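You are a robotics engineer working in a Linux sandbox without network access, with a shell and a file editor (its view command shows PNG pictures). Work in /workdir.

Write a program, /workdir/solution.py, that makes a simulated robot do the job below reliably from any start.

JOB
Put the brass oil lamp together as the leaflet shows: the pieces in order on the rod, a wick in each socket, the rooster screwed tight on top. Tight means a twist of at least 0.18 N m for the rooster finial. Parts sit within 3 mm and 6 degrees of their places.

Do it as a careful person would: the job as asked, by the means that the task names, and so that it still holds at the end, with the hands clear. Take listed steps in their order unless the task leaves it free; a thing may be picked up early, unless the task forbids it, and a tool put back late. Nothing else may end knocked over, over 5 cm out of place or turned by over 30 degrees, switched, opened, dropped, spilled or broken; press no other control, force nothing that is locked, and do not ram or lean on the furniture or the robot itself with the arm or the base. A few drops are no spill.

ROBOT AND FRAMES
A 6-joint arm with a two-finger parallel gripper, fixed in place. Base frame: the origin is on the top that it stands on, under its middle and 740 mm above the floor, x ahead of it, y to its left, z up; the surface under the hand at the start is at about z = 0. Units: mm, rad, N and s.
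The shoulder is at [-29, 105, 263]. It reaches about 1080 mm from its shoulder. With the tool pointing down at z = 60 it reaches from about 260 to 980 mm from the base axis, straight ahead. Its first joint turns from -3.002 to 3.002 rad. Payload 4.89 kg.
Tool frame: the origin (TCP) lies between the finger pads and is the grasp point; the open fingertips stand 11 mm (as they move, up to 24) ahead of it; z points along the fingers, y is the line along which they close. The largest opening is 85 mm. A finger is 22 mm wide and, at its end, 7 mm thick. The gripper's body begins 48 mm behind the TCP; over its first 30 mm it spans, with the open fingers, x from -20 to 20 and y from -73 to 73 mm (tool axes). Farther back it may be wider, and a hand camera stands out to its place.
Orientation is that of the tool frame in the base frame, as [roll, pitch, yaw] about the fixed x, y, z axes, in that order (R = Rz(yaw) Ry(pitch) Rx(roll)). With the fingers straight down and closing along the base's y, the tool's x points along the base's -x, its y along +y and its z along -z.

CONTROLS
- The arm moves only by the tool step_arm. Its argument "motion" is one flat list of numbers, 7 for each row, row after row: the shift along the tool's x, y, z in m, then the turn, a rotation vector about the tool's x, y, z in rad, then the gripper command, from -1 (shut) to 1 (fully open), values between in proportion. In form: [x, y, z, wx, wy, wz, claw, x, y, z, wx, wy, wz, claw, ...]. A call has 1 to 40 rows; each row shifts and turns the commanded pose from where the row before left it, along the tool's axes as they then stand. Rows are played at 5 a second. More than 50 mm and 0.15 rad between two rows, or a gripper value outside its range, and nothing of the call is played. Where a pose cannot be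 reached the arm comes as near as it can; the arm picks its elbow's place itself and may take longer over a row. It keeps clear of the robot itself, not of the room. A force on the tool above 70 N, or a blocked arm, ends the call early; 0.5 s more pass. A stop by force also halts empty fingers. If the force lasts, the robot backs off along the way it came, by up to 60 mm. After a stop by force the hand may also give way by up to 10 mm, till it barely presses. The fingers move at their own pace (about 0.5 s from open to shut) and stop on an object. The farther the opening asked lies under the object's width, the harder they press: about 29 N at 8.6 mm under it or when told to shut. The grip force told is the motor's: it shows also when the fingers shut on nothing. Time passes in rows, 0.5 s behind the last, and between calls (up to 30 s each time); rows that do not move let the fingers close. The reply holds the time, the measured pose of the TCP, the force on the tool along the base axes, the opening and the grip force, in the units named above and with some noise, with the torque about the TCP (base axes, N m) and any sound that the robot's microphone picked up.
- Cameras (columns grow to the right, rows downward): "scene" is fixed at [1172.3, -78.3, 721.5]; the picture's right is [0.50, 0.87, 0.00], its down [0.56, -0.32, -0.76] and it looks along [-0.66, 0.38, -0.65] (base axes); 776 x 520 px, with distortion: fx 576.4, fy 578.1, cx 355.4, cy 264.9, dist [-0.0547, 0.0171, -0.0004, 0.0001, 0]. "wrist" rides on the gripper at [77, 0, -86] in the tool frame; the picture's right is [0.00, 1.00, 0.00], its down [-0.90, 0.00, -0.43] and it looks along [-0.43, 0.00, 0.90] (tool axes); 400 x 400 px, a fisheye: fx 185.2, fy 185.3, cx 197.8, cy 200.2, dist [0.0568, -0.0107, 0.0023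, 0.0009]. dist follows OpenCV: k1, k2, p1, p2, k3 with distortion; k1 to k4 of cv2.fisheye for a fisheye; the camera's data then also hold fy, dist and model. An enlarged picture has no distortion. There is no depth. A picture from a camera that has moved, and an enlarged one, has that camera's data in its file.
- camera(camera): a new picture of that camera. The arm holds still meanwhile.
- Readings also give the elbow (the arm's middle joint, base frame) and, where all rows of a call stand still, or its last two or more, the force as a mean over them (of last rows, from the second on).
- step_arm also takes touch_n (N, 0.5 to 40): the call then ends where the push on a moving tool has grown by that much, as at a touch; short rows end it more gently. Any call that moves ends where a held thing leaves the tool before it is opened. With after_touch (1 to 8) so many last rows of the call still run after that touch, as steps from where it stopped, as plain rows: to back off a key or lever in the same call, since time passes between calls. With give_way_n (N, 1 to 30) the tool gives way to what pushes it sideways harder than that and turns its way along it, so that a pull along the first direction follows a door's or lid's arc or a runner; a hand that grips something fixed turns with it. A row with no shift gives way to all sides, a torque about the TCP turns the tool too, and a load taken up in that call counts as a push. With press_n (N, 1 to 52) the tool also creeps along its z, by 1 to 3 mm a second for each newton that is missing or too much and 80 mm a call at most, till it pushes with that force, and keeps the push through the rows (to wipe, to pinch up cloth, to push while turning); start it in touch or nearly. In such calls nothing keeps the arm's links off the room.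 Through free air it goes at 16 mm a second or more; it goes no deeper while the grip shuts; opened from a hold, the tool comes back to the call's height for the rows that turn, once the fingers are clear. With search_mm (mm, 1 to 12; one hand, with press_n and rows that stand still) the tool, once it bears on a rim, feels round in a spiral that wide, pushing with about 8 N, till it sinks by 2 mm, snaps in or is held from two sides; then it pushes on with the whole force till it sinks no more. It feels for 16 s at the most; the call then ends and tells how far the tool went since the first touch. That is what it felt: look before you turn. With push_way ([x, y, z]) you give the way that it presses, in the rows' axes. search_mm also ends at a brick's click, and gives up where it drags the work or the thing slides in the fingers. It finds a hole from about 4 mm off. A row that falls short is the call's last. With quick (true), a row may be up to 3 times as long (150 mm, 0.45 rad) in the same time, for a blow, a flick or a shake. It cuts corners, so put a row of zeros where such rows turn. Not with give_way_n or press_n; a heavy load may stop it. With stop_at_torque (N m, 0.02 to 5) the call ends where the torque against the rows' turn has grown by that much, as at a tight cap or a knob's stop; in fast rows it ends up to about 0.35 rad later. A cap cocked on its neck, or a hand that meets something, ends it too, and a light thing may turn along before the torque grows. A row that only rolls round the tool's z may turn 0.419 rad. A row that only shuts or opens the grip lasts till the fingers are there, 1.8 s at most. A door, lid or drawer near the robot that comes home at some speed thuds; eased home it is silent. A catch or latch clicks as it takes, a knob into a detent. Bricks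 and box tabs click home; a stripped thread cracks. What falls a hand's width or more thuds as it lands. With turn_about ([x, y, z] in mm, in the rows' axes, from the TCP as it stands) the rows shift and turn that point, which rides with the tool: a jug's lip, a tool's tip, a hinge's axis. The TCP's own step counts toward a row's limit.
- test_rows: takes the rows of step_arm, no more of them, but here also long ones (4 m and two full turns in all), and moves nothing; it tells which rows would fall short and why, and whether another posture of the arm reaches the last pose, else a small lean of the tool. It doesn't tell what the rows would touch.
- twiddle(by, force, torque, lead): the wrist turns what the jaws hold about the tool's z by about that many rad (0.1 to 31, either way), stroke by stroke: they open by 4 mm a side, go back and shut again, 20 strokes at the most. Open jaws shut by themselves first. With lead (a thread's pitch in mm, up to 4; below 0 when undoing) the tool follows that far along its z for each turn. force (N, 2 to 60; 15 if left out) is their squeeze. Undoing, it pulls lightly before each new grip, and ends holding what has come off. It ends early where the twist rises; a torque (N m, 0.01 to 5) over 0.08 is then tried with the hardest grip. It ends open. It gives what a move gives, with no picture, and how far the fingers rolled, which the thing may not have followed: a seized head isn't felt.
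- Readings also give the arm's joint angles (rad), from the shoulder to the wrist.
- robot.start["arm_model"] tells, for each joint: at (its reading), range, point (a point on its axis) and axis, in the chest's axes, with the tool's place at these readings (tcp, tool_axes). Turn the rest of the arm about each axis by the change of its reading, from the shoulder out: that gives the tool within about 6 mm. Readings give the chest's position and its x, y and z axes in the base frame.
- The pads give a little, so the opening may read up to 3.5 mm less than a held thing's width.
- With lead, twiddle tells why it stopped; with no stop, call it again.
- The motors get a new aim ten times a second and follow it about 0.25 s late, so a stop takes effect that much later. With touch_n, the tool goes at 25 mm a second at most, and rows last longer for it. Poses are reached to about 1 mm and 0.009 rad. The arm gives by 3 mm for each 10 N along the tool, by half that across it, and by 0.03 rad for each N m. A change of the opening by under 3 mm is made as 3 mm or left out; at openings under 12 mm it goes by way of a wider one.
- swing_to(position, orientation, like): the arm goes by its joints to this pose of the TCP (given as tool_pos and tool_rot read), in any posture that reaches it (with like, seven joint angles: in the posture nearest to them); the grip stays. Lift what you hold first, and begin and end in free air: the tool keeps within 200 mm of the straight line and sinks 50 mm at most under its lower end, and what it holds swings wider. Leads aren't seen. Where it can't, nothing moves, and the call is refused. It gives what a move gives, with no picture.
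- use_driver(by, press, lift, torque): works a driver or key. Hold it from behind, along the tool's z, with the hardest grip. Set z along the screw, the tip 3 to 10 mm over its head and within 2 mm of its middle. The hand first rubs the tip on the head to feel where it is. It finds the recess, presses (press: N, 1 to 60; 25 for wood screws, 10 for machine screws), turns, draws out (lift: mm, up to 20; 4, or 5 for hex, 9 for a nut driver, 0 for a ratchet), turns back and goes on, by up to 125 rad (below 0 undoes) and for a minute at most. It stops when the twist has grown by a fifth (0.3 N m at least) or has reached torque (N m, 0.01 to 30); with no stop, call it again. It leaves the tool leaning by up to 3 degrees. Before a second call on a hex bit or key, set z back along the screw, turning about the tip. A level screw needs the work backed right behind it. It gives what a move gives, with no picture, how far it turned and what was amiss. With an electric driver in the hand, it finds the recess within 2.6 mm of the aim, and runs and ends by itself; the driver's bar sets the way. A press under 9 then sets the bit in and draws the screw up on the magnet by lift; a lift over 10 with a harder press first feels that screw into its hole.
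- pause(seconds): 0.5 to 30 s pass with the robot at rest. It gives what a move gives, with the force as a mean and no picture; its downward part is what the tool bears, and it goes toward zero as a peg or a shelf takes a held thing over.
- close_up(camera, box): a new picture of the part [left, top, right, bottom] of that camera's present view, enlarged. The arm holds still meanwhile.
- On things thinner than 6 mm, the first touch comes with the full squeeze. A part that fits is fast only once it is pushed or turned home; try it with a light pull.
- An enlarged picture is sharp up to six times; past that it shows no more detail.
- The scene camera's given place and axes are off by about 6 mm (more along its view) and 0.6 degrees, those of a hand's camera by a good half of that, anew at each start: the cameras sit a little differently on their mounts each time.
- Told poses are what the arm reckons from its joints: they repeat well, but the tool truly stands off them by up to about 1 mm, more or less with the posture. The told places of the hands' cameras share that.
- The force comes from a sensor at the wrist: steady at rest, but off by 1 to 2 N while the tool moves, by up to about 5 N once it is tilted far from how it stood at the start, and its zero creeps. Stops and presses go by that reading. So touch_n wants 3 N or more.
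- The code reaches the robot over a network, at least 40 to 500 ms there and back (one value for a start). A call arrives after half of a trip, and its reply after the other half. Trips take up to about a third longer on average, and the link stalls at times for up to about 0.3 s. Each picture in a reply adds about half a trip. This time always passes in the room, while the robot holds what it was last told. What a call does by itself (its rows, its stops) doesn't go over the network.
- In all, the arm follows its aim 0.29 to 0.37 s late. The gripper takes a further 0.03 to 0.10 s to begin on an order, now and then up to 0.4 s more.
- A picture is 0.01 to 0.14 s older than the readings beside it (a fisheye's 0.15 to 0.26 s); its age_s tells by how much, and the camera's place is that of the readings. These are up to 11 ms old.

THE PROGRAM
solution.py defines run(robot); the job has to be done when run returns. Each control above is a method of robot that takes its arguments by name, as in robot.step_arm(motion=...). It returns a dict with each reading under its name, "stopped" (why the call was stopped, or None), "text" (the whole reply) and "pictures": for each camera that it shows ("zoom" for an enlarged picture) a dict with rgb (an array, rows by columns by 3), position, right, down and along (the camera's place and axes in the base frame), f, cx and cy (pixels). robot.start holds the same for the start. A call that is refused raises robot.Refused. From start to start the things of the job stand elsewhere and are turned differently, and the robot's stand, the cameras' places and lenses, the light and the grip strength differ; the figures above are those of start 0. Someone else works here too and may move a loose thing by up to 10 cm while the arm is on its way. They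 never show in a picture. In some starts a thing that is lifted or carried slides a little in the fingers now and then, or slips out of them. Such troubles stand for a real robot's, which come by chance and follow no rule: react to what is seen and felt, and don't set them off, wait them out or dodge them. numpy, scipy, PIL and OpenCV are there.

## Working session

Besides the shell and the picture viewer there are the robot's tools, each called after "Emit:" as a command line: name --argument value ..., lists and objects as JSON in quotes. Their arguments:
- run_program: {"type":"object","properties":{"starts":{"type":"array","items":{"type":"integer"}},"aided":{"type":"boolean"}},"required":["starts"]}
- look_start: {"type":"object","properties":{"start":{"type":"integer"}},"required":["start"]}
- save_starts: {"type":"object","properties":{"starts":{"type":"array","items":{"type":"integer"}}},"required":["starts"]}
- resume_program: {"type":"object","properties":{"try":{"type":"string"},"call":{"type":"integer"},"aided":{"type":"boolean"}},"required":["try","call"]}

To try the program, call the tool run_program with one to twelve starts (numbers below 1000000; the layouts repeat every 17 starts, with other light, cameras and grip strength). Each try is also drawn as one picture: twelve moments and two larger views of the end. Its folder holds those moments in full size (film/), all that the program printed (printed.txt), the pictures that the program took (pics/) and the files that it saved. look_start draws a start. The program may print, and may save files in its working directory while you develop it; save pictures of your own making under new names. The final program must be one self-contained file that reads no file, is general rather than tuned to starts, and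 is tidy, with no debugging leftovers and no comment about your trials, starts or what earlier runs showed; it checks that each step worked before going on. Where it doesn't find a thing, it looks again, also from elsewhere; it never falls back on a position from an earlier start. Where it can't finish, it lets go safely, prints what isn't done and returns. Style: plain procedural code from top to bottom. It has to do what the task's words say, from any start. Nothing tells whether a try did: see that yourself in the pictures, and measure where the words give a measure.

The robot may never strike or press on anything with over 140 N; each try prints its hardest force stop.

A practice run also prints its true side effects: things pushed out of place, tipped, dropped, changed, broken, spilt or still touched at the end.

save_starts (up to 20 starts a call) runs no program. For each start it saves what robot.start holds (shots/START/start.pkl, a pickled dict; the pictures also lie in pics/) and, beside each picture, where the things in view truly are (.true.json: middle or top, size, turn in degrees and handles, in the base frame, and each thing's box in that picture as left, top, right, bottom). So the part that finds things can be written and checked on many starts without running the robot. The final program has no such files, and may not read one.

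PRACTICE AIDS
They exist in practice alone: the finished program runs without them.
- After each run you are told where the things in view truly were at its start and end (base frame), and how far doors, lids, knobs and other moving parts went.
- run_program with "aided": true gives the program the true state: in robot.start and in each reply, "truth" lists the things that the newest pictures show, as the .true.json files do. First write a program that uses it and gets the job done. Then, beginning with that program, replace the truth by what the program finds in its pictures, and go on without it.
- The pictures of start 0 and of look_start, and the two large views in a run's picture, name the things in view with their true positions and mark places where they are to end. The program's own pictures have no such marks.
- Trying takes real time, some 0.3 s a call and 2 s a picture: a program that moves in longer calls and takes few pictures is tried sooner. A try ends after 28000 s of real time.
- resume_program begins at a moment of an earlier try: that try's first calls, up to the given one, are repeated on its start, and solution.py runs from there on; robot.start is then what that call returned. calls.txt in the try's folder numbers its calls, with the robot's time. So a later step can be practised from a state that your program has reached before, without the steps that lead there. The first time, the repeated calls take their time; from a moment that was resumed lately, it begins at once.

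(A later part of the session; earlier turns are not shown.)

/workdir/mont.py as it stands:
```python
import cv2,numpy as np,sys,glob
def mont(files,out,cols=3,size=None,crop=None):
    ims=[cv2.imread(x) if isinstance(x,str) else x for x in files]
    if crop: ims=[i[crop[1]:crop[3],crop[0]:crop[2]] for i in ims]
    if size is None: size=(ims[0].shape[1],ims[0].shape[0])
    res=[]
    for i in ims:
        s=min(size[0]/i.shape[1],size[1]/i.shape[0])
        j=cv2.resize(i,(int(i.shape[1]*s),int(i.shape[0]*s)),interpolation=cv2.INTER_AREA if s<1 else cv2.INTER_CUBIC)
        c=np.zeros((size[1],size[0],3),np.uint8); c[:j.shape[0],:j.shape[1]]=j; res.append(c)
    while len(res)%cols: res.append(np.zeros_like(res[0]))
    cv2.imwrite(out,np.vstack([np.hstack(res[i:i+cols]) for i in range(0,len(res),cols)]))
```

Emit:
run_program --starts '[4036,4037,4038,4039,4040,4041,4042,4043,4044,4045,4046,4047]' --aided false

```text
start 4036: the program ran to its end; ended at 1183 s after 549 calls; force stops 0; side effects: none; picture: runs/058_start4036/film.png
truly, at the start (base frame, mm): oil lamp foot middle [568.0, 282.0, 119.0], turned 165.0 degrees; tall baluster middle [668.0, 74.0, 24.0], turned -153.0 degrees; flat lamp collar middle [449.0, 105.0, 7.0], turned -67.0 degrees; large oil dish middle [238.0, 269.0, 14.0], turned 152.0 degrees; ball bead middle [388.0, -5.0, 13.0], turned 141.0 degrees; waisted baluster middle [791.0, 203.0, 16.0], turned -72.0 degrees; small oil dish middle [932.0, 346.0, 12.0], turned -123.0 degrees; cone bead middle [450.0, 307.0, 10.0], turned -97.0 degrees; lamp wick middle [671.0, 128.0, 18.0], turned 155.0 degrees; lamp wick middle [916.0, 258.0, 18.0], turned -4.0 degrees; lamp wick middle [520.0, 89.0, 18.0],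 turned 173.0 degrees; lamp wick middle [701.0, 155.0, 18.0], turned -89.0 degrees; lamp wick middle [823.0, 142.0, 18.0], turned 88.0 degrees; rooster finial middle [560.0, 473.0, 10.0], turned -138.0 degrees; lamp leaflet middle [274.0, 525.0, 133.0], turned 3.0 degrees
truly, at the end (base frame, mm): oil lamp foot middle [595.0, 256.0, 119.0], turned 164.0 degrees; tall baluster middle [595.0, 256.0, 64.0], turned 156.0 degrees; large oil dish middle [599.0, 252.0, 114.0], turned 41.0 degrees; ball bead middle [594.0, 255.0, 141.0], turned 87.0 degrees; waisted baluster middle [594.0, 255.0, 170.0], turned -83.0 degrees; small oil dish middle [594.0, 259.0, 197.0], turned -174.0 degrees; cone bead middle [594.0, 256.0, 219.0], turned 17.0 degrees; lamp wick middle [624.0, 223.0, 123.0], turned -164.0 degrees; lamp wick middle [591.0, 299.0, 123.0], turned -157.0 degrees; lamp wick middle [573.0, 218.0, 123.0], turned -138.0 degrees; lamp wick middle [552.0, 265.0, 123.0], turned -162.0 degrees; lamp wick middle [634.0, 272.0, 123.0], turned 2.0 degrees; rooster finial middle [594.0, 257.0, 261.0], turned -73.0 degrees
Trouble: the cone bead has slipped out of the fingers.
Trouble: the rooster has slipped out of the fingers.
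The lamp is assembled and the rooster is tight.

start 4037: the program ran to its end; ended at 1034 s after 508 calls; force stops 0; side effects: none; picture: runs/058_start4037/film.png
truly, at the start (base frame, mm): oil lamp foot middle [295.0, -544.0, 119.0], turned -168.0 degrees; tall baluster middle [23.0, -329.0, 24.0], turned 29.0 degrees; flat lamp collar middle [82.0, -739.0, 7.0], turned -110.0 degrees; large oil dish middle [243.0, -202.0, 14.0], turned 156.0 degrees; ball bead middle [50.0, -628.0, 13.0], turned -53.0 degrees; waisted baluster middle [98.0, -560.0, 16.0], turned -146.0 degrees; small oil dish middle [242.0, -925.0, 12.0], turned -102.0 degrees; cone bead middle [240.0, -365.0, 10.0], turned -98.0 degrees; lamp wick middle [167.0, -583.0, 18.0], turned 63.0 degrees; lamp wick middle [143.0, -405.0, 18.0], turned -176.0 degrees; lamp wick middle [244.0, -734.0, 18.0], turned -49.0 degrees; lamp wick middle [213.0, -679.0, 18.0], turned -145.0 degrees; lamp wick middle [257.0, -689.0, 18.0], turned -155.0 degrees; rooster finial middle [456.0, -715.0, 10.0], turned 22.0 degrees
truly, at the end (base frame, mm): oil lamp foot middle [295.0, -546.0, 119.0], turned -169.0 degrees; tall baluster middle [295.0, -546.0, 64.0], turned 123.0 degrees; large oil dish middle [290.0, -547.0, 114.0], turned -78.0 degrees; ball bead middle [295.0, -546.0, 141.0], turned -14.0 degrees; waisted baluster middle [295.0, -546.0, 170.0], turned -95.0 degrees; small oil dish middle [293.0, -543.0, 197.0], turned -151.0 degrees; cone bead middle [295.0, -546.0, 219.0], turned -98.0 degrees; lamp wick middle [334.0, -564.0, 123.0], turned 149.0 degrees; lamp wick middle [273.0, -508.0, 123.0], turned -87.0 degrees; lamp wick middle [324.0, -514.0, 123.0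], turned -101.0 degrees; lamp wick middle [252.0, -555.0, 123.0], turned -125.0 degrees; lamp wick middle [290.0, -589.0, 123.0], turned -71.0 degrees; rooster finial middle [297.0, -545.0, 261.0], turned -163.0 degrees; lamp leaflet middle [499.0, -384.0, 133.0], turned -91.0 degrees
The lamp is assembled and the rooster is tight.

start 4038: the program ran to its end; ended at 985 s after 471 calls; force stops 0; side effects: none; picture: runs/058_start4038/film.png
truly, at the start (base frame, mm): oil lamp foot middle [522.0, 368.0, 119.0], turned -168.0 degrees; tall baluster middle [460.0, 176.0, 24.0], turned 72.0 degrees; flat lamp collar middle [693.0, 322.0, 7.0], turned -56.0 degrees; large oil dish middle [256.0, 279.0, 14.0], turned 69.0 degrees; ball bead middle [293.0, 431.0, 13.0], turned 2.0 degrees; waisted baluster middle [701.0, -11.0, 16.0], turned 108.0 degrees; small oil dish middle [831.0, 290.0, 12.0], turned -116.0 degrees; cone bead middle [418.0, 94.0, 10.0], turned 27.0 degrees; lamp wick middle [605.0, 185.0, 18.0], turned 83.0 degrees; lamp wick middle [639.0, 448.0, 18.0], turned -160.0 degrees; lamp wick middle [550.0, 240.0, 18.0], turned -105.0 degrees; lamp wick middle [630.0, 501.0, 18.0], turned 123.0 degrees; lamp wick middle [781.0, 474.0, 18.0], turned 145.0 degrees; rooster finial middle [615.0, 98.0, 10.0], turned 60.0 degrees
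truly, at the end (base frame, mm): oil lamp foot middle [522.0, 367.0, 119.0], turned -168.0 degrees; tall baluster middle [522.0, 368.0, 64.0], turned 18.0 degrees; large oil dish middle [520.0, 363.0, 114.0], turned -31.0 degrees; ball bead middle [522.0, 367.0, 141.0], turned -58.0 degrees; waisted baluster middle [522.0, 367.0, 170.0], turned 148.0 degrees; small oil dish middle [518.0, 368.0, 197.0], turned -103.0 degrees; cone bead middle [522.0, 367.0, 219.0], turned 62.0 degrees; lamp wick middle [562.0, 385.0, 123.0], turned -170.0 degrees; lamp wick middle [551.0, 335.0, 123.0], turned -61.0 degrees; lamp wick middle [501.0, 330.0, 123.0], turned 32.0 degrees; lamp wick middle [518.0, 411.0, 123.0], turned -30.0 degrees; rooster finial middle [523.0, 366.0, 261.0], turned 121.0 degrees; lamp leaflet middle [278.0, 590.0, 133.0], turned 0.0 degrees
The lamp is assembled and the rooster is tight.

start 4039: the program ran to its end; ended at 1095 s after 544 calls; force stops 0; side effects: none; picture: runs/058_start4039/film.png
truly, at the start (base frame, mm): oil lamp foot middle [801.0, -205.0, 119.0], turned -68.0 degrees; tall baluster middle [816.0, 64.0, 24.0], turned 178.0 degrees; flat lamp collar middle [1068.0, -28.0, 7.0], turned 75.0 degrees; large oil dish middle [555.0, -91.0, 14.0], turned -21.0 degrees; ball bead middle [626.0, 45.0, 13.0], turned 62.0 degrees; waisted baluster middle [973.0, -166.0, 16.0], turned 107.0 degrees; small oil dish middle [1076.0, -191.0, 12.0], turned 58.0 degrees; cone bead middle [792.0, -72.0, 10.0], turned -112.0 degrees; lamp wick middle [853.0, -45.0, 18.0], turned 161.0 degrees; lamp wick middle [767.0, 26.0, 18.0], turned -120.0 degrees; lamp wick middle [811.0, -16.0, 18.0], turned -15.0 degrees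; lamp wick middle [908.0, 54.0, 18.0], turned 23.0 degrees; lamp wick middle [933.0, 20.0, 18.0], turned -110.0 degrees; rooster finial middle [895.0, 216.0, 10.0], turned 94.0 degrees
truly, at the end (base frame, mm): oil lamp foot middle [771.0, -179.0, 119.0], turned -68.0 degrees; tall baluster middle [771.0, -179.0, 64.0], turned 120.0 degrees; large oil dish middle [768.0, -184.0, 114.0], turned -30.0 degrees; ball bead middle [771.0, -179.0, 141.0], turned 17.0 degrees; waisted baluster middle [771.0, -179.0, 170.0], turned 36.0 degrees; small oil dish middle [773.0, -182.0, 197.0], turned 40.0 degrees; cone bead middle [771.0, -179.0, 219.0], turned -23.0 degrees; lamp wick middle [811.0, -162.0, 123.0], turned 35.0 degrees; lamp wick middle [800.0, -212.0, 123.0], turned 14.0 degrees; lamp wick middle [749.0, -217.0, 123.0], turned 135.0 degrees; lamp wick middle [767.0, -136.0, 123.0], turned 169.0 degrees; lamp wick middle [729.0, -171.0, 123.0], turned -12.0 degrees; rooster finial middle [772.0, -178.0, 261.0], turned -112.0 degrees
Trouble: the tall baluster is not between the open fingers.
The lamp is assembled and the rooster is tight.

start 4040: the program ran to its end; ended at 1192 s after 569 calls; force stops 0; side effects: none; picture: runs/058_start4040/film.png
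truly, at the start (base frame, mm): oil lamp foot middle [344.0, 181.0, 119.0], turned -172.0 degrees; tall baluster middle [415.0, 336.0, 24.0], turned 116.0 degrees; flat lamp collar middle [796.0, 126.0, 7.0], turned -65.0 degrees; large oil dish middle [170.0, 371.0, 14.0], turned -54.0 degrees; ball bead middle [311.0, 383.0, 13.0], turned -46.0 degrees; waisted baluster middle [727.0, 542.0, 16.0], turned 147.0 degrees; small oil dish middle [858.0, 308.0, 12.0], turned 92.0 degrees; cone bead middle [569.0, 303.0, 10.0], turned -71.0 degrees; lamp wick middle [706.0, 368.0, 18.0], turned 10.0 degrees; lamp wick middle [726.0, 478.0, 18.0], turned 101.0 degrees; lamp wick middle [639.0, 67.0, 18.0], turned -82.0 degrees; lamp wick middle [681.0, 276.0, 18.0], turned -151.0 degrees; lamp wick middle [605.0, 256.0, 18.0], turned 175.0 degrees; rooster finial middle [483.0, 141.0, 10.0], turned 75.0 degrees; wick rack middle [700.0, 420.0, 7.0], turned 0.0 degrees
truly, at the end (base frame, mm): oil lamp foot middle [371.0, 153.0, 119.0], turned -172.0 degrees; tall baluster middle [371.0, 152.0, 64.0], turned -93.0 degrees; large oil dish middle [374.0, 148.0, 114.0], turned 29.0 degrees; ball bead middle [371.0, 153.0, 141.0], turned -117.0 degrees; waisted baluster middle [371.0, 153.0, 170.0], turned -154.0 degrees; small oil dish middle [371.0, 156.0, 197.0], turned 172.0 degrees; cone bead middle [371.0, 153.0, 219.0], turned -85.0 degrees; lamp wick middle [414.0, 161.0, 123.0], turned -60.0 degrees; lamp wick middle [392.0, 115.0, 123.0], turned 128.0 degrees; lamp wick middle [332.0, 171.0, 123.0], turned -142.0 degrees; lamp wick middle [342.0, 121.0, 123.0], turned -90.0 degrees; lamp wick middle [376.0, 196.0, 123.0], turned 129.0 degrees; rooster finial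 middle [371.0, 154.0, 261.0], turned -91.0 degrees
Trouble: the tall baluster is not between the open fingers.
Trouble: the small dish has slipped out of the fingers.
The lamp is assembled and the rooster is tight.

start 4041: the program ran to its end; ended at 958 s after 458 calls; force stops 0; side effects: none; picture: runs/058_start4041/film.png
truly, at the start (base frame, mm): oil lamp foot middle [584.0, -196.0, 119.0], turned -43.0 degrees; tall baluster middle [381.0, -274.0, 24.0], turned 108.0 degrees; flat lamp collar middle [868.0, -233.0, 7.0], turned -168.0 degrees; large oil dish middle [430.0, -54.0, 14.0], turned 86.0 degrees; ball bead middle [560.0, -322.0, 13.0], turned -127.0 degrees; waisted baluster middle [688.0, -394.0, 16.0], turned 28.0 degrees; small oil dish middle [752.0, -564.0, 12.0], turned -49.0 degrees; cone bead middle [428.0, -413.0, 10.0], turned 17.0 degrees; lamp wick middle [912.0, -423.0, 18.0], turned 15.0 degrees; lamp wick middle [913.0, -291.0, 18.0], turned 55.0 degrees; lamp wick middle [658.0, -317.0, 18.0], turned 174.0 degrees; lamp wick middle [639.0, -379.0, 18.0], turned -5.0 degrees; lamp wick middle [681.0, -279.0, 18.0], turned 7.0 degrees; rooster finial middle [680.0, -485.0, 10.0], turned 121.0 degrees; wick rack middle [792.0, -269.0, 7.0], turned -45.0 degrees
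truly, at the end (base frame, mm): oil lamp foot middle [583.0, -196.0, 119.0], turned -43.0 degrees; tall baluster middle [584.0, -196.0, 64.0], turned -178.0 degrees; flat lamp collar middle [583.0, -197.0, 94.0], turned -68.0 degrees; large oil dish middle [584.0, -202.0, 114.0], turned 4.0 degrees; ball bead middle [583.0, -196.0, 141.0], turned 162.0 degrees; waisted baluster middle [584.0, -196.0, 170.0], turned -42.0 degrees; small oil dish middle [584.0, -200.0, 197.0], turned 4.0 degrees; cone bead middle [583.0, -196.0, 219.0], turned 46.0 degrees; lamp wick middle [543.0, -213.0, 123.0], turned 67.0 degrees; lamp wick middle [606.0, -160.0, 123.0], turned -75.0 degrees; lamp wick middle [586.0, -240.0, 123.0], turned 148.0 degrees; lamp wick middle [625.0, -207.0, 123.0], turned -178.0 degrees; lamp wick middle [555.0, -163.0, 123.0], turned -123.0 degrees; rooster finial middle [582.0, -197.0, 261.0], turned 59.0 degrees; lamp leaflet middle [537.0, 203.0, 133.0], turned -53.0 degrees
The lamp is assembled and the rooster is tight.

start 4042: the program ran to its end; ended at 1043 s after 478 calls; force stops 0; side effects: none; picture: runs/058_start4042/film.png
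truly, at the start (base frame, mm): oil lamp foot middle [219.0, 493.0, 119.0], turned 112.0 degrees; tall baluster middle [128.0, 243.0, 24.0], turned -159.0 degrees; flat lamp collar middle [333.0, 388.0, 7.0], turned 73.0 degrees; large oil dish middle [-13.0, 420.0, 14.0], turned -129.0 degrees; ball bead middle [309.0, 267.0, 13.0], turned 83.0 degrees; waisted baluster middle [438.0, 485.0, 16.0], turned -135.0 degrees; small oil dish middle [603.0, 670.0, 12.0], turned 96.0 degrees; cone bead middle [-98.0, 310.0, 10.0], turned 79.0 degrees; lamp wick middle [240.0, 798.0, 18.0], turned 161.0 degrees; lamp wick middle [414.0, 714.0, 18.0], turned -24.0 degrees; lamp wick middle [455.0, 430.0, 18.0], turned 142.0 degrees; lamp wick middle [477.0, 790.0, 18.0], turned -179.0 degrees; lamp wick middle [498.0, 498.0, 18.0], turned 80.0 degrees; rooster finial middle [398.0, 601.0, 10.0], turned 172.0 degrees
truly, at the end (base frame, mm): oil lamp foot middle [219.0, 492.0, 119.0], turned 112.0 degrees; tall baluster middle [219.0, 492.0, 64.0], turned -50.0 degrees; large oil dish middle [224.0, 496.0, 114.0], turned 134.0 degrees; ball bead middle [220.0, 492.0, 141.0], turned 83.0 degrees; waisted baluster middle [220.0, 493.0, 170.0], turned -116.0 degrees; small oil dish middle [222.0, 491.0, 197.0], turned 62.0 degrees; cone bead middle [219.0, 493.0, 219.0], turned -111.0 degrees; lamp wick middle [258.0, 472.0, 123.0], turned 69.0 degrees; lamp wick middle [200.0, 530.0, 123.0], turned -20.0 degrees; lamp wick middle [212.0, 449.0, 123.0], turned -158.0 degrees; lamp wick middle [251.0, 522.0, 123.0], turned -72.0 degrees; rooster finial middle [218.0, 493.0, 261.0], turned -38.0 degrees; lamp leaflet middle [-158.0, 554.0, 133.0], turned 45.0 degrees
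The lamp is assembled and the rooster is tight.

start 4043: the program ran to its end; ended at 1152 s after 516 calls; force stops 0; side effects: none; picture: runs/058_start4043/film.png
truly, at the start (base frame, mm): oil lamp foot middle [298.0, -536.0, 119.0], turned 178.0 degrees; tall baluster middle [226.0, -372.0, 24.0], turned 161.0 degrees; flat lamp collar middle [28.0, -625.0, 7.0], turned -127.0 degrees; large oil dish middle [401.0, -272.0, 14.0], turned 90.0 degrees; ball bead middle [244.0, -309.0, 13.0], turned 85.0 degrees; waisted baluster middle [399.0, -404.0, 16.0], turned 113.0 degrees; small oil dish middle [599.0, -700.0, 12.0], turned 164.0 degrees; cone bead middle [228.0, -101.0, 10.0], turned -107.0 degrees; lamp wick middle [345.0, -423.0, 18.0], turned 121.0 degrees; lamp wick middle [321.0, -686.0, 18.0], turned -145.0 degrees; lamp wick middle [544.0, -609.0, 18.0], turned -40.0 degrees; lamp wick middle [481.0, -616.0, 18.0], turned 142.0 degrees; lamp wick middle [181.0, -625.0, 18.0], turned -88.0 degrees; rooster finial middle [432.0, -544.0, 10.0], turned -126.0 degrees; lamp leaflet middle [603.0, -217.0, 133.0], turned -88.0 degrees; wick rack middle [420.0, -700.0, 7.0], turned -90.0 degrees
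truly, at the end (base frame, mm): oil lamp foot middle [298.0, -537.0, 119.0], turned 178.0 degrees; tall baluster middle [298.0, -536.0, 64.0], turned -148.0 degrees; large oil dish middle [303.0, -535.0, 114.0], turned 114.0 degrees; ball bead middle [298.0, -537.0, 141.0], turned 175.0 degrees; waisted baluster middle [298.0, -537.0, 170.0], turned 133.0 degrees; small oil dish middle [298.0, -533.0, 197.0], turned -174.0 degrees; cone bead middle [298.0, -536.0, 219.0], turned -129.0 degrees; lamp wick middle [294.0, -494.0, 123.0], turned -172.0 degrees; lamp wick middle [255.0, -528.0, 123.0], turned 153.0 degrees; lamp wick middle [326.0, -570.0, 123.0], turned -8.0 degrees; lamp wick middle [337.0, -520.0, 123.0], turned 157.0 degrees; lamp wick middle [276.0, -574.0, 123.0], turned -99.0 degrees; rooster finial middle [296.0, -537.0, 261.0], turned 14.0 degrees; lamp leaflet middle [603.0, -217.0, 133.0], turned -88.0 degrees
Trouble: the small dish is not between the open fingers.
The lamp is assembled and the rooster is tight.

start 4044: the program ran to its end; ended at 1132 s after 488 calls; force stops 0; side effects: none; picture: runs/058_start4044/film.png
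truly, at the start (base frame, mm): oil lamp foot middle [311.0, -459.0, 119.0], turned 91.0 degrees; tall baluster middle [97.0, -395.0, 24.0], turned -8.0 degrees; flat lamp collar middle [246.0, -609.0, 7.0], turned -168.0 degrees; large oil dish middle [337.0, -179.0, 14.0], turned 109.0 degrees; ball bead middle [178.0, -412.0, 13.0], turned -52.0 degrees; waisted baluster middle [443.0, -476.0, 16.0], turned -101.0 degrees; small oil dish middle [279.0, -800.0, 12.0], turned -136.0 degrees; cone bead middle [149.0, -630.0, 10.0], turned -19.0 degrees; lamp wick middle [477.0, -416.0, 18.0], turned 149.0 degrees; lamp wick middle [105.0, -694.0, 18.0], turned 92.0 degrees; lamp wick middle [363.0, -361.0, 18.0], turned 135.0 degrees; lamp wick middle [595.0, -581.0, 18.0], turned 74.0 degrees; lamp wick middle [366.0, -709.0, 18.0], turned -149.0 degrees; rooster finial middle [41.0, -673.0, 10.0], turned -81.0 degrees; lamp leaflet middle [542.0, -174.0, 133.0], turned -89.0 degrees; wick rack middle [420.0, -700.0, 7.0], turned -90.0 degrees
truly, at the end (base frame, mm): oil lamp foot middle [312.0, -460.0, 119.0], turned 91.0 degrees; tall baluster middle [311.0, -460.0, 64.0], turned 87.0 degrees; large oil dish middle [312.0, -465.0, 114.0], turned -1.0 degrees; ball bead middle [312.0, -460.0, 141.0], turned 148.0 degrees; waisted baluster middle [312.0, -460.0, 170.0], turned 51.0 degrees; small oil dish middle [310.0, -457.0, 197.0], turned -143.0 degrees; cone bead middle [312.0, -459.0, 219.0], turned 8.0 degrees; lamp wick middle [311.0, -504.0, 123.0], turned 139.0 degrees; lamp wick middle [287.0, -424.0, 123.0], turned -113.0 degrees; lamp wick middle [352.0, -474.0, 123.0], turned 46.0 degrees; lamp wick middle [270.0, -472.0, 123.0], turned 41.0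 degrees; lamp wick middle [338.0, -426.0, 123.0], turned -96.0 degrees; rooster finial middle [311.0, -458.0, 261.0], turned -70.0 degrees; lamp leaflet middle [542.0, -174.0, 133.0], turned -89.0 degrees
The lamp is assembled and the rooster is tight.

start 4045: the program ran to its end; ended at 1040 s after 484 calls; force stops 0; side effects: none; picture: runs/058_start4045/film.png
truly, at the start (base frame, mm): oil lamp foot middle [230.0, 580.0, 119.0], turned 46.0 degrees; tall baluster middle [367.0, 461.0, 24.0], turned -143.0 degrees; flat lamp collar middle [467.0, 452.0, 7.0], turned -169.0 degrees; large oil dish middle [16.0, 379.0, 14.0], turned 25.0 degrees; ball bead middle [301.0, 342.0, 13.0], turned -28.0 degrees; waisted baluster middle [112.0, 527.0, 16.0], turned -75.0 degrees; small oil dish middle [255.0, 922.0, 12.0], turned 140.0 degrees; cone bead middle [178.0, 301.0, 10.0], turned 31.0 degrees; lamp wick middle [42.0, 660.0, 18.0], turned 46.0 degrees; lamp wick middle [212.0, 463.0, 18.0], turned 33.0 degrees; lamp wick middle [329.0, 618.0, 18.0], turned -159.0 degrees; lamp wick middle [541.0, 739.0, 18.0], turned -142.0 degrees; rooster finial middle [363.0, 766.0, 10.0], turned 176.0 degrees; lamp leaflet middle [-258.0, 496.0, 133.0], turned 39.0 degrees
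truly, at the end (base frame, mm): oil lamp foot middle [230.0, 580.0, 119.0], turned 45.0 degrees; tall baluster middle [231.0, 580.0, 64.0], turned -102.0 degrees; large oil dish middle [236.0, 578.0, 114.0], turned 68.0 degrees; ball bead middle [231.0, 580.0, 141.0], turned -89.0 degrees; waisted baluster middle [230.0, 580.0, 170.0], turned -55.0 degrees; small oil dish middle [233.0, 578.0, 197.0], turned 66.0 degrees; cone bead middle [230.0, 580.0, 219.0], turned 30.0 degrees; lamp wick middle [228.0, 537.0, 123.0], turned 165.0 degrees; lamp wick middle [258.0, 614.0, 123.0], turned 164.0 degrees; lamp wick middle [189.0, 569.0, 123.0], turned -33.0 degrees; lamp wick middle [271.0, 564.0, 123.0], turned 168.0 degrees; lamp wick middle [208.0, 617.0, 123.0], turned 99.0 degrees; rooster finial middle [229.0, 581.0, 261.0], turned -27.0 degrees
The lamp is assembled and the rooster is tight.

start 4046: the program ran to its end; ended at 997 s after 466 calls; force stops 0; side effects: none; picture: runs/058_start4046/film.png
truly, at the start (base frame, mm): oil lamp foot middle [500.0, 315.0, 119.0], turned 0.0 degrees; tall baluster middle [328.0, 290.0, 24.0], turned -16.0 degrees; flat lamp collar middle [457.0, 438.0, 7.0], turned 156.0 degrees; large oil dish middle [244.0, 412.0, 14.0], turned 85.0 degrees; ball bead middle [330.0, 58.0, 13.0], turned -45.0 degrees; waisted baluster middle [319.0, 147.0, 16.0], turned 93.0 degrees; small oil dish middle [856.0, 320.0, 12.0], turned -18.0 degrees; cone bead middle [215.0, 234.0, 10.0], turned 146.0 degrees; lamp wick middle [618.0, 201.0, 18.0], turned 31.0 degrees; lamp wick middle [721.0, 227.0, 18.0], turned 145.0 degrees; lamp wick middle [520.0, 166.0, 18.0], turned -19.0 degrees; lamp wick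 middle [547.0, 200.0, 18.0], turned 159.0 degrees; lamp wick middle [654.0, 311.0, 18.0], turned -144.0 degrees; rooster finial middle [562.0, 569.0, 10.0], turned 91.0 degrees; lamp leaflet middle [230.0, 604.0, 133.0], turned 0.0 degrees
truly, at the end (base frame, mm): oil lamp foot middle [499.0, 313.0, 119.0], turned -1.0 degrees; tall baluster middle [500.0, 313.0, 64.0], turned -96.0 degrees; large oil dish middle [502.0, 308.0, 114.0], turned 19.0 degrees; ball bead middle [499.0, 312.0, 141.0], turned -159.0 degrees; waisted baluster middle [500.0, 312.0, 170.0], turned 13.0 degrees; small oil dish middle [501.0, 309.0, 197.0], turned 17.0 degrees; cone bead middle [499.0, 313.0, 219.0], turned -45.0 degrees; lamp wick middle [464.0, 337.0, 123.0], turned -83.0 degrees; lamp wick middle [514.0, 272.0, 123.0], turned -128.0 degrees; lamp wick middle [466.0, 286.0, 123.0], turned -42.0 degrees; lamp wick middle [543.0, 313.0, 123.0], turned -101.0 degrees; lamp wick middle [513.0, 354.0, 123.0], turned -40.0 degrees; rooster finial middle [499.0, 314.0, 261.0], turned -65.0 degrees
The lamp is assembled and the rooster is tight.

start 4047: the program ran to its end; ended at 923 s after 458 calls; force stops 0; side effects: none; picture: runs/058_start4047/film.png
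truly, at the start (base frame, mm): oil lamp foot middle [572.0, -283.0, 119.0], turned -47.0 degrees; tall baluster middle [406.0, -141.0, 24.0], turned 37.0 degrees; flat lamp collar middle [609.0, -532.0, 7.0], turned -107.0 degrees; large oil dish middle [427.0, 67.0, 14.0], turned -51.0 degrees; ball bead middle [476.0, -98.0, 13.0], turned -118.0 degrees; waisted baluster middle [760.0, -501.0, 16.0], turned 15.0 degrees; small oil dish middle [838.0, -434.0, 12.0], turned -51.0 degrees; cone bead middle [339.0, -56.0, 10.0], turned 103.0 degrees; lamp wick middle [730.0, -437.0, 18.0], turned 126.0 degrees; lamp wick middle [644.0, -166.0, 18.0], turned 22.0 degrees; lamp wick middle [772.0, -320.0, 18.0], turned 160.0 degrees; lamp wick middle [652.0, -340.0, 18.0], turned 55.0 degrees; lamp wick middle [506.0, -443.0, 18.0], turned -73.0 degrees; rooster finial middle [388.0, -359.0, 10.0], turned -62.0 degrees
truly, at the end (base frame, mm): oil lamp foot middle [572.0, -284.0, 119.0], turned -47.0 degrees; tall baluster middle [573.0, -284.0, 64.0], turned -52.0 degrees; large oil dish middle [569.0, -288.0, 114.0], turned -35.0 degrees; ball bead middle [572.0, -283.0, 141.0], turned -47.0 degrees; waisted baluster middle [572.0, -283.0, 170.0], turned -49.0 degrees; small oil dish middle [569.0, -282.0, 197.0], turned -105.0 degrees; cone bead middle [573.0, -284.0, 219.0], turned -99.0 degrees; lamp wick middle [598.0, -319.0, 123.0], turned -125.0 degrees; lamp wick middle [572.0, -241.0, 123.0], turned 14.0 degrees; lamp wick middle [547.0, -319.0, 123.0], turned -5.0 degrees; lamp wick middle [530.0, -271.0, 123.0], turned -122.0 degrees; lamp wick middle [613.0, -270.0, 123.0], turned 126.0 degrees; rooster finial middle [573.0, -282.0, 261.0], turned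 -128.0 degrees
The lamp is assembled and the rooster is tight.
```

```bash
cd /workdir && cat ends.py; python ends.py runs/058_start40{36,37,38,39,40,41,42,43,44,45,46,47}; ls runs/058_start4036; tail -5 runs/058_start4036/calls.txt | cut -c1-400
```

```text
import sys,cv2,numpy as np
from mont import mont
ims=[]
for r in sys.argv[1:]:
    im=cv2.imread(f'runs/{r}/film.png')[600:]
    cv2.putText(im,r,(5,390),0,0.7,(255,255,255),2); ims.append(im)
mont(ims,'/tmp/ends.png',cols=1)
calls.txt
film
film.png
pics
printed.txt
solution.py
545 1171.1 s close_up
546 1175.2 s step_arm
547 1175.4 s close_up
548 1175.9 s close_up
549 1183.2 s step_arm[ WARN:0@0.012] global loadsave.cpp:275 findDecoder imread_('runs/runs/058_start4036/film.png'): can't open/read file: check file path/integrity
Traceback (most recent call last):
  File "/workdir/ends.py", line 5, in <module>
    im=cv2.imread(f'runs/{r}/film.png')[600:]
       ~~~~~~~~~~~~~~~~~~~~~~~~~~~~~~~~^^^^^^
TypeError: 'NoneType' object is not subscriptable
```

```bash
cd /workdir && sed -n 520,960p solution.py
```

```text
def load_balls():
    """Balls in the tool frame that cover what the hand holds."""
    if job.held is None:
        return np.empty((0, 4))
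    points = np.vstack(job.held.parts)
    points = points[np.unique(np.round(points / 18), axis=0, return_index=True)[1]]
    return np.column_stack([points, np.full(len(points), 4.0)])


def gaps(poses, opening, cylinders):
    """For each pose, the gaps of the robot's balls to things, wall, table and itself; very negative out of reach."""
    middles, radii, joints = robot_balls(poses, opening, load_balls())
    to_things = np.full(middles.shape[:2], 500.0)
    for x, y, radius, top in cylinders:
        across, over = np.hypot(middles[..., 0] - x, middles[..., 1] - y) - radius, middles[..., 2] - top
        gap = np.where((across > 0) & (over > 0), np.hypot(across, over), np.maximum(across, over))
        to_things = np.minimum(to_things, gap)
    to_table = (middles[..., 2] - radii)[:, 16:len(hand_balls(opening))] + 8
    to_arm = upper_arm_gap(middles[:, :-16], joints) - radii[:-16]
    reached = ((joints > JOINT_LOW) & (joints < JOINT_HIGH)).all(1, keepdims=True)
    return np.where(reached, np.hstack([to_things - radii, wall_gap(middles) - radii, to_table, to_arm]), -500.0)


def upper_arm_gap(points, joints):
    """How far each row of points keeps from the shoulder and the upper arm, for a row of joint angles each."""
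    ahead, pitch = heading(joints[:, :1]), joints[:, 1:2, None]
    along = ahead * np.sin(pitch) + UP * np.cos(pitch)
    out = points - np.r_[BASE_AXIS, SHOULDER_HEIGHT] - SIDE_OFFSET * np.cross(UP, ahead)
    return np.linalg.norm(out - along * np.clip((out * along).sum(2, keepdims=True), 0, UPPER_ARM), axis=2) - 92


def wall_gap(points):
    """How far points keep from the wall, and from the leaflet that leans toward it."""
    cell = np.clip((points[..., :2] + MAP_SPAN) / MAP_CELL, 0, len(job.wall_gap) - 1).astype(int)
    out, height = points @ job.wall_normal, points[..., 2]
    to_face = (out - job.leaflet_front) * np.cos(LEAFLET_LEAN) + height * np.sin(LEAFLET_LEAN)
    beside, over = job.wall_gap[cell[..., 0], cell[..., 1]], np.maximum(to_face, height - LEAFLET_HEIGHT)
    both = (beside > 0) & (over > 0) & (out < job.leaflet_front)
    return np.minimum(np.where(both, np.hypot(beside, over), np.maximum(beside, over)), out - job.wall_front) - 15


def merits(options, opening, cylinders):
    """For each list of poses, the room that it leaves, less a little for an awkward turn or a strong tilt."""
    options = np.array(options)
    if job.held:
        drawn_back = options[:, [-1, -1]]
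        drawn_back[..., :3] += np.outer([0, 60], UP) - BACK_OFF * tool_axes(drawn_back)[..., 2]
        options = np.hstack([options, drawn_back])
    room = gaps(options.reshape(-1, 5), opening, cylinders).min(1).reshape(options.shape[:2]).min(1)
    awkward = np.abs(wrap(options[:, 0, 3] - azimuth_of(BASE_AXIS - options[:, 0, :2])))
    awkward += 15 * (np.abs(options[:, 0, 4]) - np.abs(options[:, 0, 4]).min())
    merit = np.minimum(room, 20) + np.clip(room - 20, 0, 40) / 10 + 12 - awkward
    for pose in job.failed_grips:
        offsets = options[:, -1] - pose
        merit[(np.linalg.norm(offsets[:, :3], axis=1) < 25) & (np.abs(wrap(offsets[:, 3])) < 0.6) & (merit > 0)] /= 3
    return np.where(room > 0, merit, room)


def choose(options, opening, cylinders, purpose):
    """The best of several lists of poses."""
    merit = merits(options, opening, cylinders)
    if merit.max() < -4:
        raise Trouble(f'the hand has no room to {purpose}')
    return np.array(options[merit.argmax()])


def to_polar(pose):
    """Distance and bearing from the first joint's axis, height, the wrist's turn and the tilt."""
    out = pose[:2] - BASE_AXIS
    bearing, first_joint = azimuth_of(out), solve_arm(pose[None])[0][0, 0]
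    turn = wrap(pose[3] - first_joint - np.pi) + wrap(first_joint - bearing)
    return np.array([np.linalg.norm(out), bearing, pose[2], turn, pose[4]])


def sweep(corners):
    """Closely spaced poses along a way given by polar corners."""
    points = [corners[0][None]]
    for a, b in zip(corners, corners[1:]):
        step = b - a
        length = np.linalg.norm([step[0], max(a[0], b[0]) * step[1], step[2]])
        count = int(np.ceil(max(length / 36, np.hypot(step[1] + step[3], step[4]) / 0.12) - 1e-6))
        points.append(np.linspace(a, b, 2 * count + 1)[1:])
    far, bearing, height, turn, tilt = np.vstack(points).T
    return np.column_stack([BASE_AXIS + far[:, None] * heading(bearing)[:, :2], height, bearing + np.pi + turn, tilt])


def ways_between(first, last):
    """Lists of polar corners: up, across and down, straight or by a detour, the shortest first."""
    chance = np.random.default_rng(0)
    ways = []
    for height in (100, 150, 210, 290, 350, 420):
        leave, arrive = first.copy(), last.copy()
        leave[2], arrive[2] = max(first[2], height), max(last[2], height)
        ways.append([first, leave, arrive, last])
        for detour in range(36):
            shares = np.sort(chance.choice([0, 0, 0.5, 1, 1], (1 + detour % 2, 5)), 0)
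            vias = leave + (arrive - leave) * shares
            if detour > 8:
                vias[:, 0] = chance.choice([300, 380, 460, 560, 680, 800])
                vias[:, 1] += chance.normal(0, 0.15)
            ways.append([first, leave, *vias, arrive, last])
    return sorted(ways, key=lambda way: np.linalg.norm(np.diff(way, axis=0) * [1, 500, 1.3, 150, 150], axis=1).sum())


def with_side_steps(ways):
    """The ways with a level step before they rise and after they sink, for where there is no room overhead."""
    chance = np.random.default_rng(0)
    for first, leave, *vias, arrive, last in 3 * ways:
        out, back = chance.normal(0, [40, 0.15, 0, 0.5, 0.15], (2, 5)) * chance.choice([0, 1, 1], (2, 1))
        yield [first, first + out, leave + out, *vias, arrive + back, last + back, last]


def find_way(start, goal, opening):
    """Poses along a short, low way that keeps clear of everything, or None."""
    cylinders = obstacles()
    start_gap, goal_gap = gaps(np.array([start, goal]), opening, cylinders)
    plain = ways_between(to_polar(start), to_polar(goal))
    for margin, side_steps in ((28, False), (14, False), (20, True), (6, False), (8, True)):
        for corners in with_side_steps(plain) if side_steps else plain:
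            way = sweep(corners)
            from_start = np.linalg.norm(way[:, :2] - start[:2], axis=1, keepdims=True)
            to_goal = np.linalg.norm(way[:, :2] - goal[:2], axis=1, keepdims=True)
            wanted = np.minimum(margin, np.minimum(start_gap + 0.1 * from_start, goal_gap + 0.1 * to_goal) - 3)
            if all((gaps(way[k::4], opening, cylinders) >= wanted[k::4]).all() for k in range(min(4, len(way)))):
                return way[2::2] if len(way) > 1 else way
    return None


# ---------------------------------------------------------------- moving

def note(reply):
    job.reply = reply
    job.place = np.array(reply['tool_pos'], float)
    job.axes = Rotation.from_euler('xyz', reply['tool_rot']).as_matrix()
    job.width = reply['gripper_width']
    job.force = np.array(reply.get('mean force', reply['contact_force']), float)


def pose_of(place, axes):
    azimuth = azimuth_of(axes[:, 1]) + np.pi / 2
    return np.r_[place, azimuth, np.arctan2(-axes[:, 2] @ heading(azimuth), -axes[2, 2])]


def here():
    """The pose that the hand is in."""
    return pose_of(job.place, job.axes)


def aimed():
    """The pose that the hand was last told to go to; the next row counts from it."""
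    return pose_of(job.aim_place, job.aim_axes)


def send(poses, stops):
    """Make one call with a row for each pose, and keep track of the aim.  Tells whether it ran to its end."""
    place, axes, rows = job.aim_place, job.aim_axes, []
    for pose in poses:
        turn = Rotation.from_matrix(axes.T @ tool_axes(pose)).as_rotvec()
        rows += [*(axes.T @ (pose[:3] - place) / 1000), *turn, 2 * job.opening / FULL_OPENING - 1]
        place, axes = pose[:3], tool_axes(pose)
    note(job.robot.step_arm(motion=[float(value) for value in rows], **stops))
    if "row's line" in (job.reply['stopped'] or ''):
        way = place - job.aim_place
        place, axes = place + way * ((job.place - place) @ way) / max(way @ way, 1.0), job.axes
    elif job.reply['stopped']:
        place, axes = job.place, job.axes
    astray = np.linalg.norm(job.place - place) > 12 or Rotation.from_matrix(job.axes.T @ axes).magnitude() > 0.06
    job.aim_place, job.aim_axes = (job.place, job.axes) if astray else (place, axes)
    return not (job.reply['stopped'] or astray)


def play(poses, opening=None, rest=2, **stops):
    """Run the hand through the poses and rest for some rows.  Tells whether it got to the last pose."""
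    job.opening = job.opening if opening is None else opening
    poses = np.vstack([poses, np.tile(poses[-1], (rest, 1))])
    for first in range(0, len(poses), 40):
        arrived = send(poses[first:first + 40], stops)
        if job.held and job.width < job.least_width:
            name, job.held = job.held.kind.name, None
            job.may_lie.add(name)
            raise Dropped(f'the {name} has slipped out of the fingers')
        if not arrived:
            return False
    return True


def grip(opening):
    """Move the fingers while the arm holds still."""
    job.opening = min(opening, FULL_OPENING)
    note(job.robot.step_arm(motion=2 * ([0.0] * 6 + [float(2 * job.opening / FULL_OPENING - 1)])))


def slide(goal, opening=None, step=36.0, **stops):
    """Go straight to a pose."""
    way = goal - aimed()
    way[3] = wrap(way[3])
    count = int(max(np.linalg.norm(way[:3]) / step, np.linalg.norm(way[3:]) / 0.12)) + 1
    return play(np.linspace(aimed(), aimed() + way, count + 1)[1:], opening, **stops)


def move_by(shift, **how):
    return slide(shifted(aimed(), shift), **how)


def travel(goal, opening=None):
    """Go to a pose by a way that keeps clear."""
    width = max(job.width, job.opening if opening is None else opening)
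    way = find_way(here(), goal, width)
    if way is None:
        raise Trouble('there is no free way for the arm')
    if not play(way, opening):
        raise Trouble(f"the arm did not get where it was sent ({job.reply['stopped']})")
    if np.linalg.norm(job.place - job.aim_place) > 3:
        job.aim_place = job.place


def settle(goal, point, way_in, opening=None, **stops):
    """Come to a pose from a shift away, in stages that take out the arm's error at a point of the tool."""
    bias = np.zeros(5)
    for share in (1.0, 0.45, 0.15, 0.0):
        stage = shifted(goal, share * way_in)
        if not slide(stage + bias, opening, **stops):
            return None
        bias[4] += stage[4] - here()[4]
        bias[:3] += stage[:3] + tool_axes(stage) @ point - job.place - job.axes @ point
    return bias


# ---------------------------------------------------------------- looking round

def robot_mask(pic):
    """Where arm, hand and load may hide the room in a scene picture."""
    middles, radii, _ = robot_balls(here()[None], job.width, load_balls())
    mask = np.zeros(pic['brass'].shape, np.uint8)
    for middle, radius, pixel in zip(middles[0], radii, np.clip(project(pic, middles[0]), -4000, 4000)):
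        cv2.circle(mask, (int(pixel[0]), int(pixel[1])), int((1.2 * radius + 14) * pixels_per_mm(pic, middle)), 1, -1)
    return mask > 0


def contours(mask):
    """The outlines of a mask's patches, the largest first."""
    found = cv2.findContours(mask.astype(np.uint8), cv2.RETR_EXTERNAL, cv2.CHAIN_APPROX_NONE)[0]
    return sorted(found, key=cv2.contourArea, reverse=True)


def filled(pic, *outlines):
    return cv2.drawContours(np.zeros(pic['brass'].shape, np.uint8), outlines, -1, 1, -1)


def opened(mask, radius):
    """The mask without its specks and thin lines."""
    return cv2.morphologyEx(mask.astype(np.uint8), cv2.MORPH_OPEN, disc(radius))


def map_wall(pic, wall, table):
    """Add the masks of wall with leaflet and of the table to the map, and find the lines along which they meet."""
    steps = np.arange(-MAP_SPAN, MAP_SPAN, MAP_CELL) + MAP_CELL / 2
    cells = np.stack(np.meshgrid(steps, steps, [0.0], indexing='ij'), -1)[:, :, 0]
    pixels = project(pic, cells)
    job.wall = cv2.morphologyEx(job.wall | sample(wall, pixels), cv2.MORPH_CLOSE, disc(12))
    outside, inside = (cv2.distanceTransform(part, cv2.DIST_L2, 5) for part in (1 - job.wall, job.wall))
    job.wall_gap = MAP_CELL * np.minimum(outside - inside, 100)
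    job.table = job.table | sample(table, pixels) * in_picture(pic, pixels)
    edge, top = cells[(inside == 1) & (cv2.dilate(job.table, disc(2)) > 0)], cells[job.table > 0]
    if len(edge) > 40:
        normals = heading(np.radians(np.arange(0, 360, 0.5)))
        offsets, backs = normals @ edge.T, np.percentile(normals @ top.T, 0.2, axis=1)
        best = np.exp(-((offsets - backs[:, None] + 5) / 12) ** 2).sum(1).argmax()
        job.wall_normal, job.wall_front, job.table_middle = normals[best], backs[best], np.median(top, 0)
        front = offsets[best][np.abs(offsets[best] - job.wall_front - 220) < 100]
        job.leaflet_front = np.percentile(front, 80) + 8 if len(front) > 20 else job.wall_front + 320


def map_rack(pic, wood):
    """Cover the wick rack with cylinders."""
    rack = []
    for contour in contours(wood)[:4]:
        box = cv2.minAreaRect(on_plane(pic, contour[:, 0], 7)[:, :2].astype(np.float32))
        if 20 < min(box[1]) < 100 and max(box[1]) < 230:
            corners = np.roll(cv2.boxPoints(box), int(box[1][0] < box[1][1]), 0)
            ends = (corners[0] + corners[1]) / 2, (corners[2] + corners[3]) / 2
            rack += [(x, y, min(box[1]) / 2 + 3, 14) for x, y in np.linspace(*ends, 10)[1:-1]]
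            rack += [(x, y, 3, 14) for x, y in corners]
    job.rack = rack or job.rack


def map_room():
    """Take a scene picture, and note from it where table, wall, leaflet and wick rack are."""
    job.scene = prepared(job.robot.camera(camera='scene')['pictures']['scene'], 'scene')
    pic, free = job.scene, ~robot_mask(job.scene)
    pic['brass'] &= free
    bare, pale = (contours(opened(pic[colour] & free, 2)) for colour in ('bare', 'pale'))
    if not bare:
        raise Trouble('the scene camera does not show the table')
    least = cv2.contourArea(bare[0]) / 50
    bare, pale = ([patch for patch in patches if cv2.contourArea(patch) >= least] for patches in (bare, pale))
    map_wall(pic, filled(pic, *pale), filled(pic, *bare))
    map_rack(pic, pic['wood'] & free & filled(pic, cv2.convexHull(np.vstack(bare))))


def park():
    """Take the arm out of the scene camera's view, high above everything."""
    now = here()
    tilt = now[4] if job.held else 0.0
    bearings = np.clip(azimuth_of(job.table_middle[:2] - BASE_AXIS) + np.arange(-1.5, 1.6, 0.3), -1.5, 2.0)
    poses = np.array([np.r_[BASE_AXIS + far * heading(bearing)[:2], 400, bearing + np.pi, tilt]
                      for far in (380, 520, 640) for bearing in bearings])
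    middles, radii, _ = robot_balls(poses, job.width, load_balls())
    off_middle = np.linalg.norm(project(job.scene, middles) - [job.scene['cx'], job.scene['cy']], axis=2)
    sizes = (radii / np.linalg.norm(middles - job.scene['position'], axis=2)) ** 2
    cost = (sizes * np.exp(-(off_middle / 240) ** 2)).sum(1) + 1e-5 * np.linalg.norm(poses[:, :3] - now[:3], axis=1)
    cost[gaps(poses, job.width, obstacles()).min(1) < 20] += 100
    roomy = wall_gap(middles).min(1) > 150
    travel(poses[np.argmin(cost + ~roomy)])


def calibrate_wrist(needed):
    """Correct the hand camera's place by the finger pads, if the needed share of their edges can be made out."""
    pads = SimpleNamespace(solid=[], lines=pad_lines(job.width))
    pic = close_up('wrist', np.vstack(placed(pads.lines, job.place, job.axes)), 6)
    points, normals, _ = zip(*visible_edges(pic, pads, job.place, job.axes))
    points, normals = np.vstack(points)[::2], np.vstack(normals)[::2]
    sight = (job.place - pic['position']) / np.linalg.norm(job.place - pic['position'])
    steps = np.arange(-16, 16.1, 0.4)
    across = np.stack(np.meshgrid(steps, steps), -1).reshape(-1, 2) @ [pic['right'], np.cross(sight, pic['right'])]
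    trials = []
    for depth in range(-28, 29, 2):
        pixels = project(pic, points + across[:, None] + depth * sight)
        change = np.linalg.norm(sample(pic['smooth'], pixels + 1.5 * normals)
                                - sample(pic['smooth'], pixels - 1.5 * normals), axis=2)
        clearness = (change / (change + 25)).mean(1)
        trials.append((clearness.max(), across[clearness.argmax()] + depth * sight))
    freedom = freedom_of(3 * np.eye(3), [0.01 * sight])
    shifts = [shift for _, shift in sorted(trials, key=lambda trial: -trial[0])[:5]]
    place, axes, share = max((fit(pic, pads, job.place + shift, job.axes, freedom, 1.0) for shift in shifts),
                             key=lambda found: found[2])
    if share < needed:
        return False
    back = axes.T @ job.axes
    job.wrist_place = back @ (job.wrist_place - job.axes.T @ (place - job.place))
    job.wrist_axes = back @ job.wrist_axes
    return True


def evidence_of(pic):
    return (pic['brass'] - 0.6 * pic['bare'] - 0.4 * (pic['bare'] | pic['pale'] | pic['wood'])).astype(np.float32)


def patches_on_table(pic, brass):
    """The outlines of the brass patches that stand on the table within reach."""
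    patches = []
    for contour in contours(brass)[:60]:
        middle = on_plane(pic, contour[:, 0].mean(0), 12)
        scale, mask = pixels_per_mm(pic, middle), filled(pic, contour)
        around = (cv2.dilate(mask, disc(2 + 4 * scale)) > 0) & ~(pic['brass'] | pic['wood'])
        if (mask.sum() > 45 * scale ** 2 and np.linalg.norm(middle[:2]) < 1300 and wall_gap(middle) > -15
                and pic['bare'][around].sum() > 0.35 * around.sum()):
            patches.append(contour)
    return patches


def is_round(kind, axes):
    """Whether the thing looks the same however it is turned on the table."""
    return not kind.period and abs(axes[2, 2]) > 0.99


def is_propped(kind, axes):
    """Whether it is a dish that leans on something."""
    return kind.period == FIFTH and axes[2, 2] < 0.99999


def free_turns(kind, axes):
    """The axes round which a resting thing can be seen to have turned."""
    return np.eye(3)[0 if is_propped(kind, axes) else 3 if is_round(kind, axes) else 2:]


def tip_share(kind, place, axes):
    """How much of a wick's white tip the last close-up shows where it would be."""
    if kind is not WICK:
        return 0.0
    return max(share_of('pale', place + shift + WICK_TIP @ axes.T) for shift in [0, *ring(1.5, 0, 6)])


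def guesses(pic, evidence, pixels):
    """For each kind and way to rest, the place and axes in which its silhouette best covers a patch."""
    scale = pixels_per_mm(pic, on_plane(pic, pixels.mean(0), 12))
    span = np.ptp(pixels, axis=0).max() / scale / 2 + 4
    for kind in [job.lamp_kind, *job.loose_kinds]:
        for rest in kind.rests if kind.name in job.may_lie else kind.rests[:1]:
            matches, period = [], FIFTH if kind.period == FIFTH and not is_propped(kind, rest) else 2 * np.pi
            for yaw in [0] if is_round(kind, rest) else np.arange(0, period, FIFTH / 5):
                axes = turned(yaw * UP) @ rest
                points = kind.points @ axes.T
                middle = points.mean(0)
                spread = on_plane(pic, pixels, middle[2] - points[:, 2].min())
                place = (spread.min(0) + spread.max(0)) / 2 - middle
                if np.ptp(project(pic, place + points), axis=0).max() > 4 * span * scale:
                    break
                area, _, place = match(pic, evidence, kind, place, axes, span)
                matches.append((area + 50 * tip_share(kind, place, axes), place, kind, axes))
            yield from sorted(matches, key=lambda found: -found[0])[:1]


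def is_expected(thing):
    return any(old.kind is thing.kind and np.linalg.norm(old.middle - thing.middle) < 20 for old in job.things)


def recognise(pic, evidence, contour):
    """The thing that best explains a brass patch, or None.

    Some pieces look alike from straight above, so the hand camera leans to what was seen there before.
    """
    mask, things = filled(pic, contour) > 0, []
    for _, place, kind, axes in sorted(guesses(pic, evidence, contour[:, 0]), key=lambda found: -found[0])[:5]:
        _, agreement, place = match(pic, evidence, kind, place, axes, 10)
        sight = place - pic['position']
        freedom = freedom_of([*np.diag([4, 4, 0.3]), 0.01 * sight], 0.2 * free_turns(kind, axes))
        fitted, axes, share = fit(pic, kind, place, axes, freedom, 2.5 + np.ptp(kind.points[:, 0]) / 40)
        thing = make_thing(kind, fitted - sight * (fitted[2] + (kind.points @ axes[2]).min()) / sight[2], axes)
        thing.worth = share * max(agreement, 0) ** 0.5 * silhouette(pic, thing.parts)[mask].mean() ** 0.15
        thing.worth *= 1 + 0.4 * tip_share(kind, place, axes)
        things.append(thing)
    lean = 0.3 if pic['camera'] == 'wrist' else 0.0
    return max((thing for thing in things if thing.worth > 0.3),
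               key=lambda thing: thing.worth + lean * is_expected(thing), default=None)


def as_numbered(axes):
    """The lamp looks the same after a fifth of a turn: the axes that keep the numbering of its sockets."""
    return turned((job.lamp_yaw + wrap(azimuth_of(axes[:, 0]) - job.lamp_yaw, FIFTH)) * UP)


def wholly_in(pic, thing):
    return in_picture(pic, project(pic, np.vstack(thing.parts))).mean() > 0.95


def take_stock(pic):
    """Bring the list of things up to date from a close-up."""
    evidence, found = evidence_of(pic), []
    scale = pixels_per_mm(pic, on_plane(pic, np.array(pic['brass'].shape[::-1]) / 2, 0))
    brass = cv2.morphologyEx(pic['brass'].astype(np.uint8), cv2.MORPH_CLOSE, disc(2 * scale))
```

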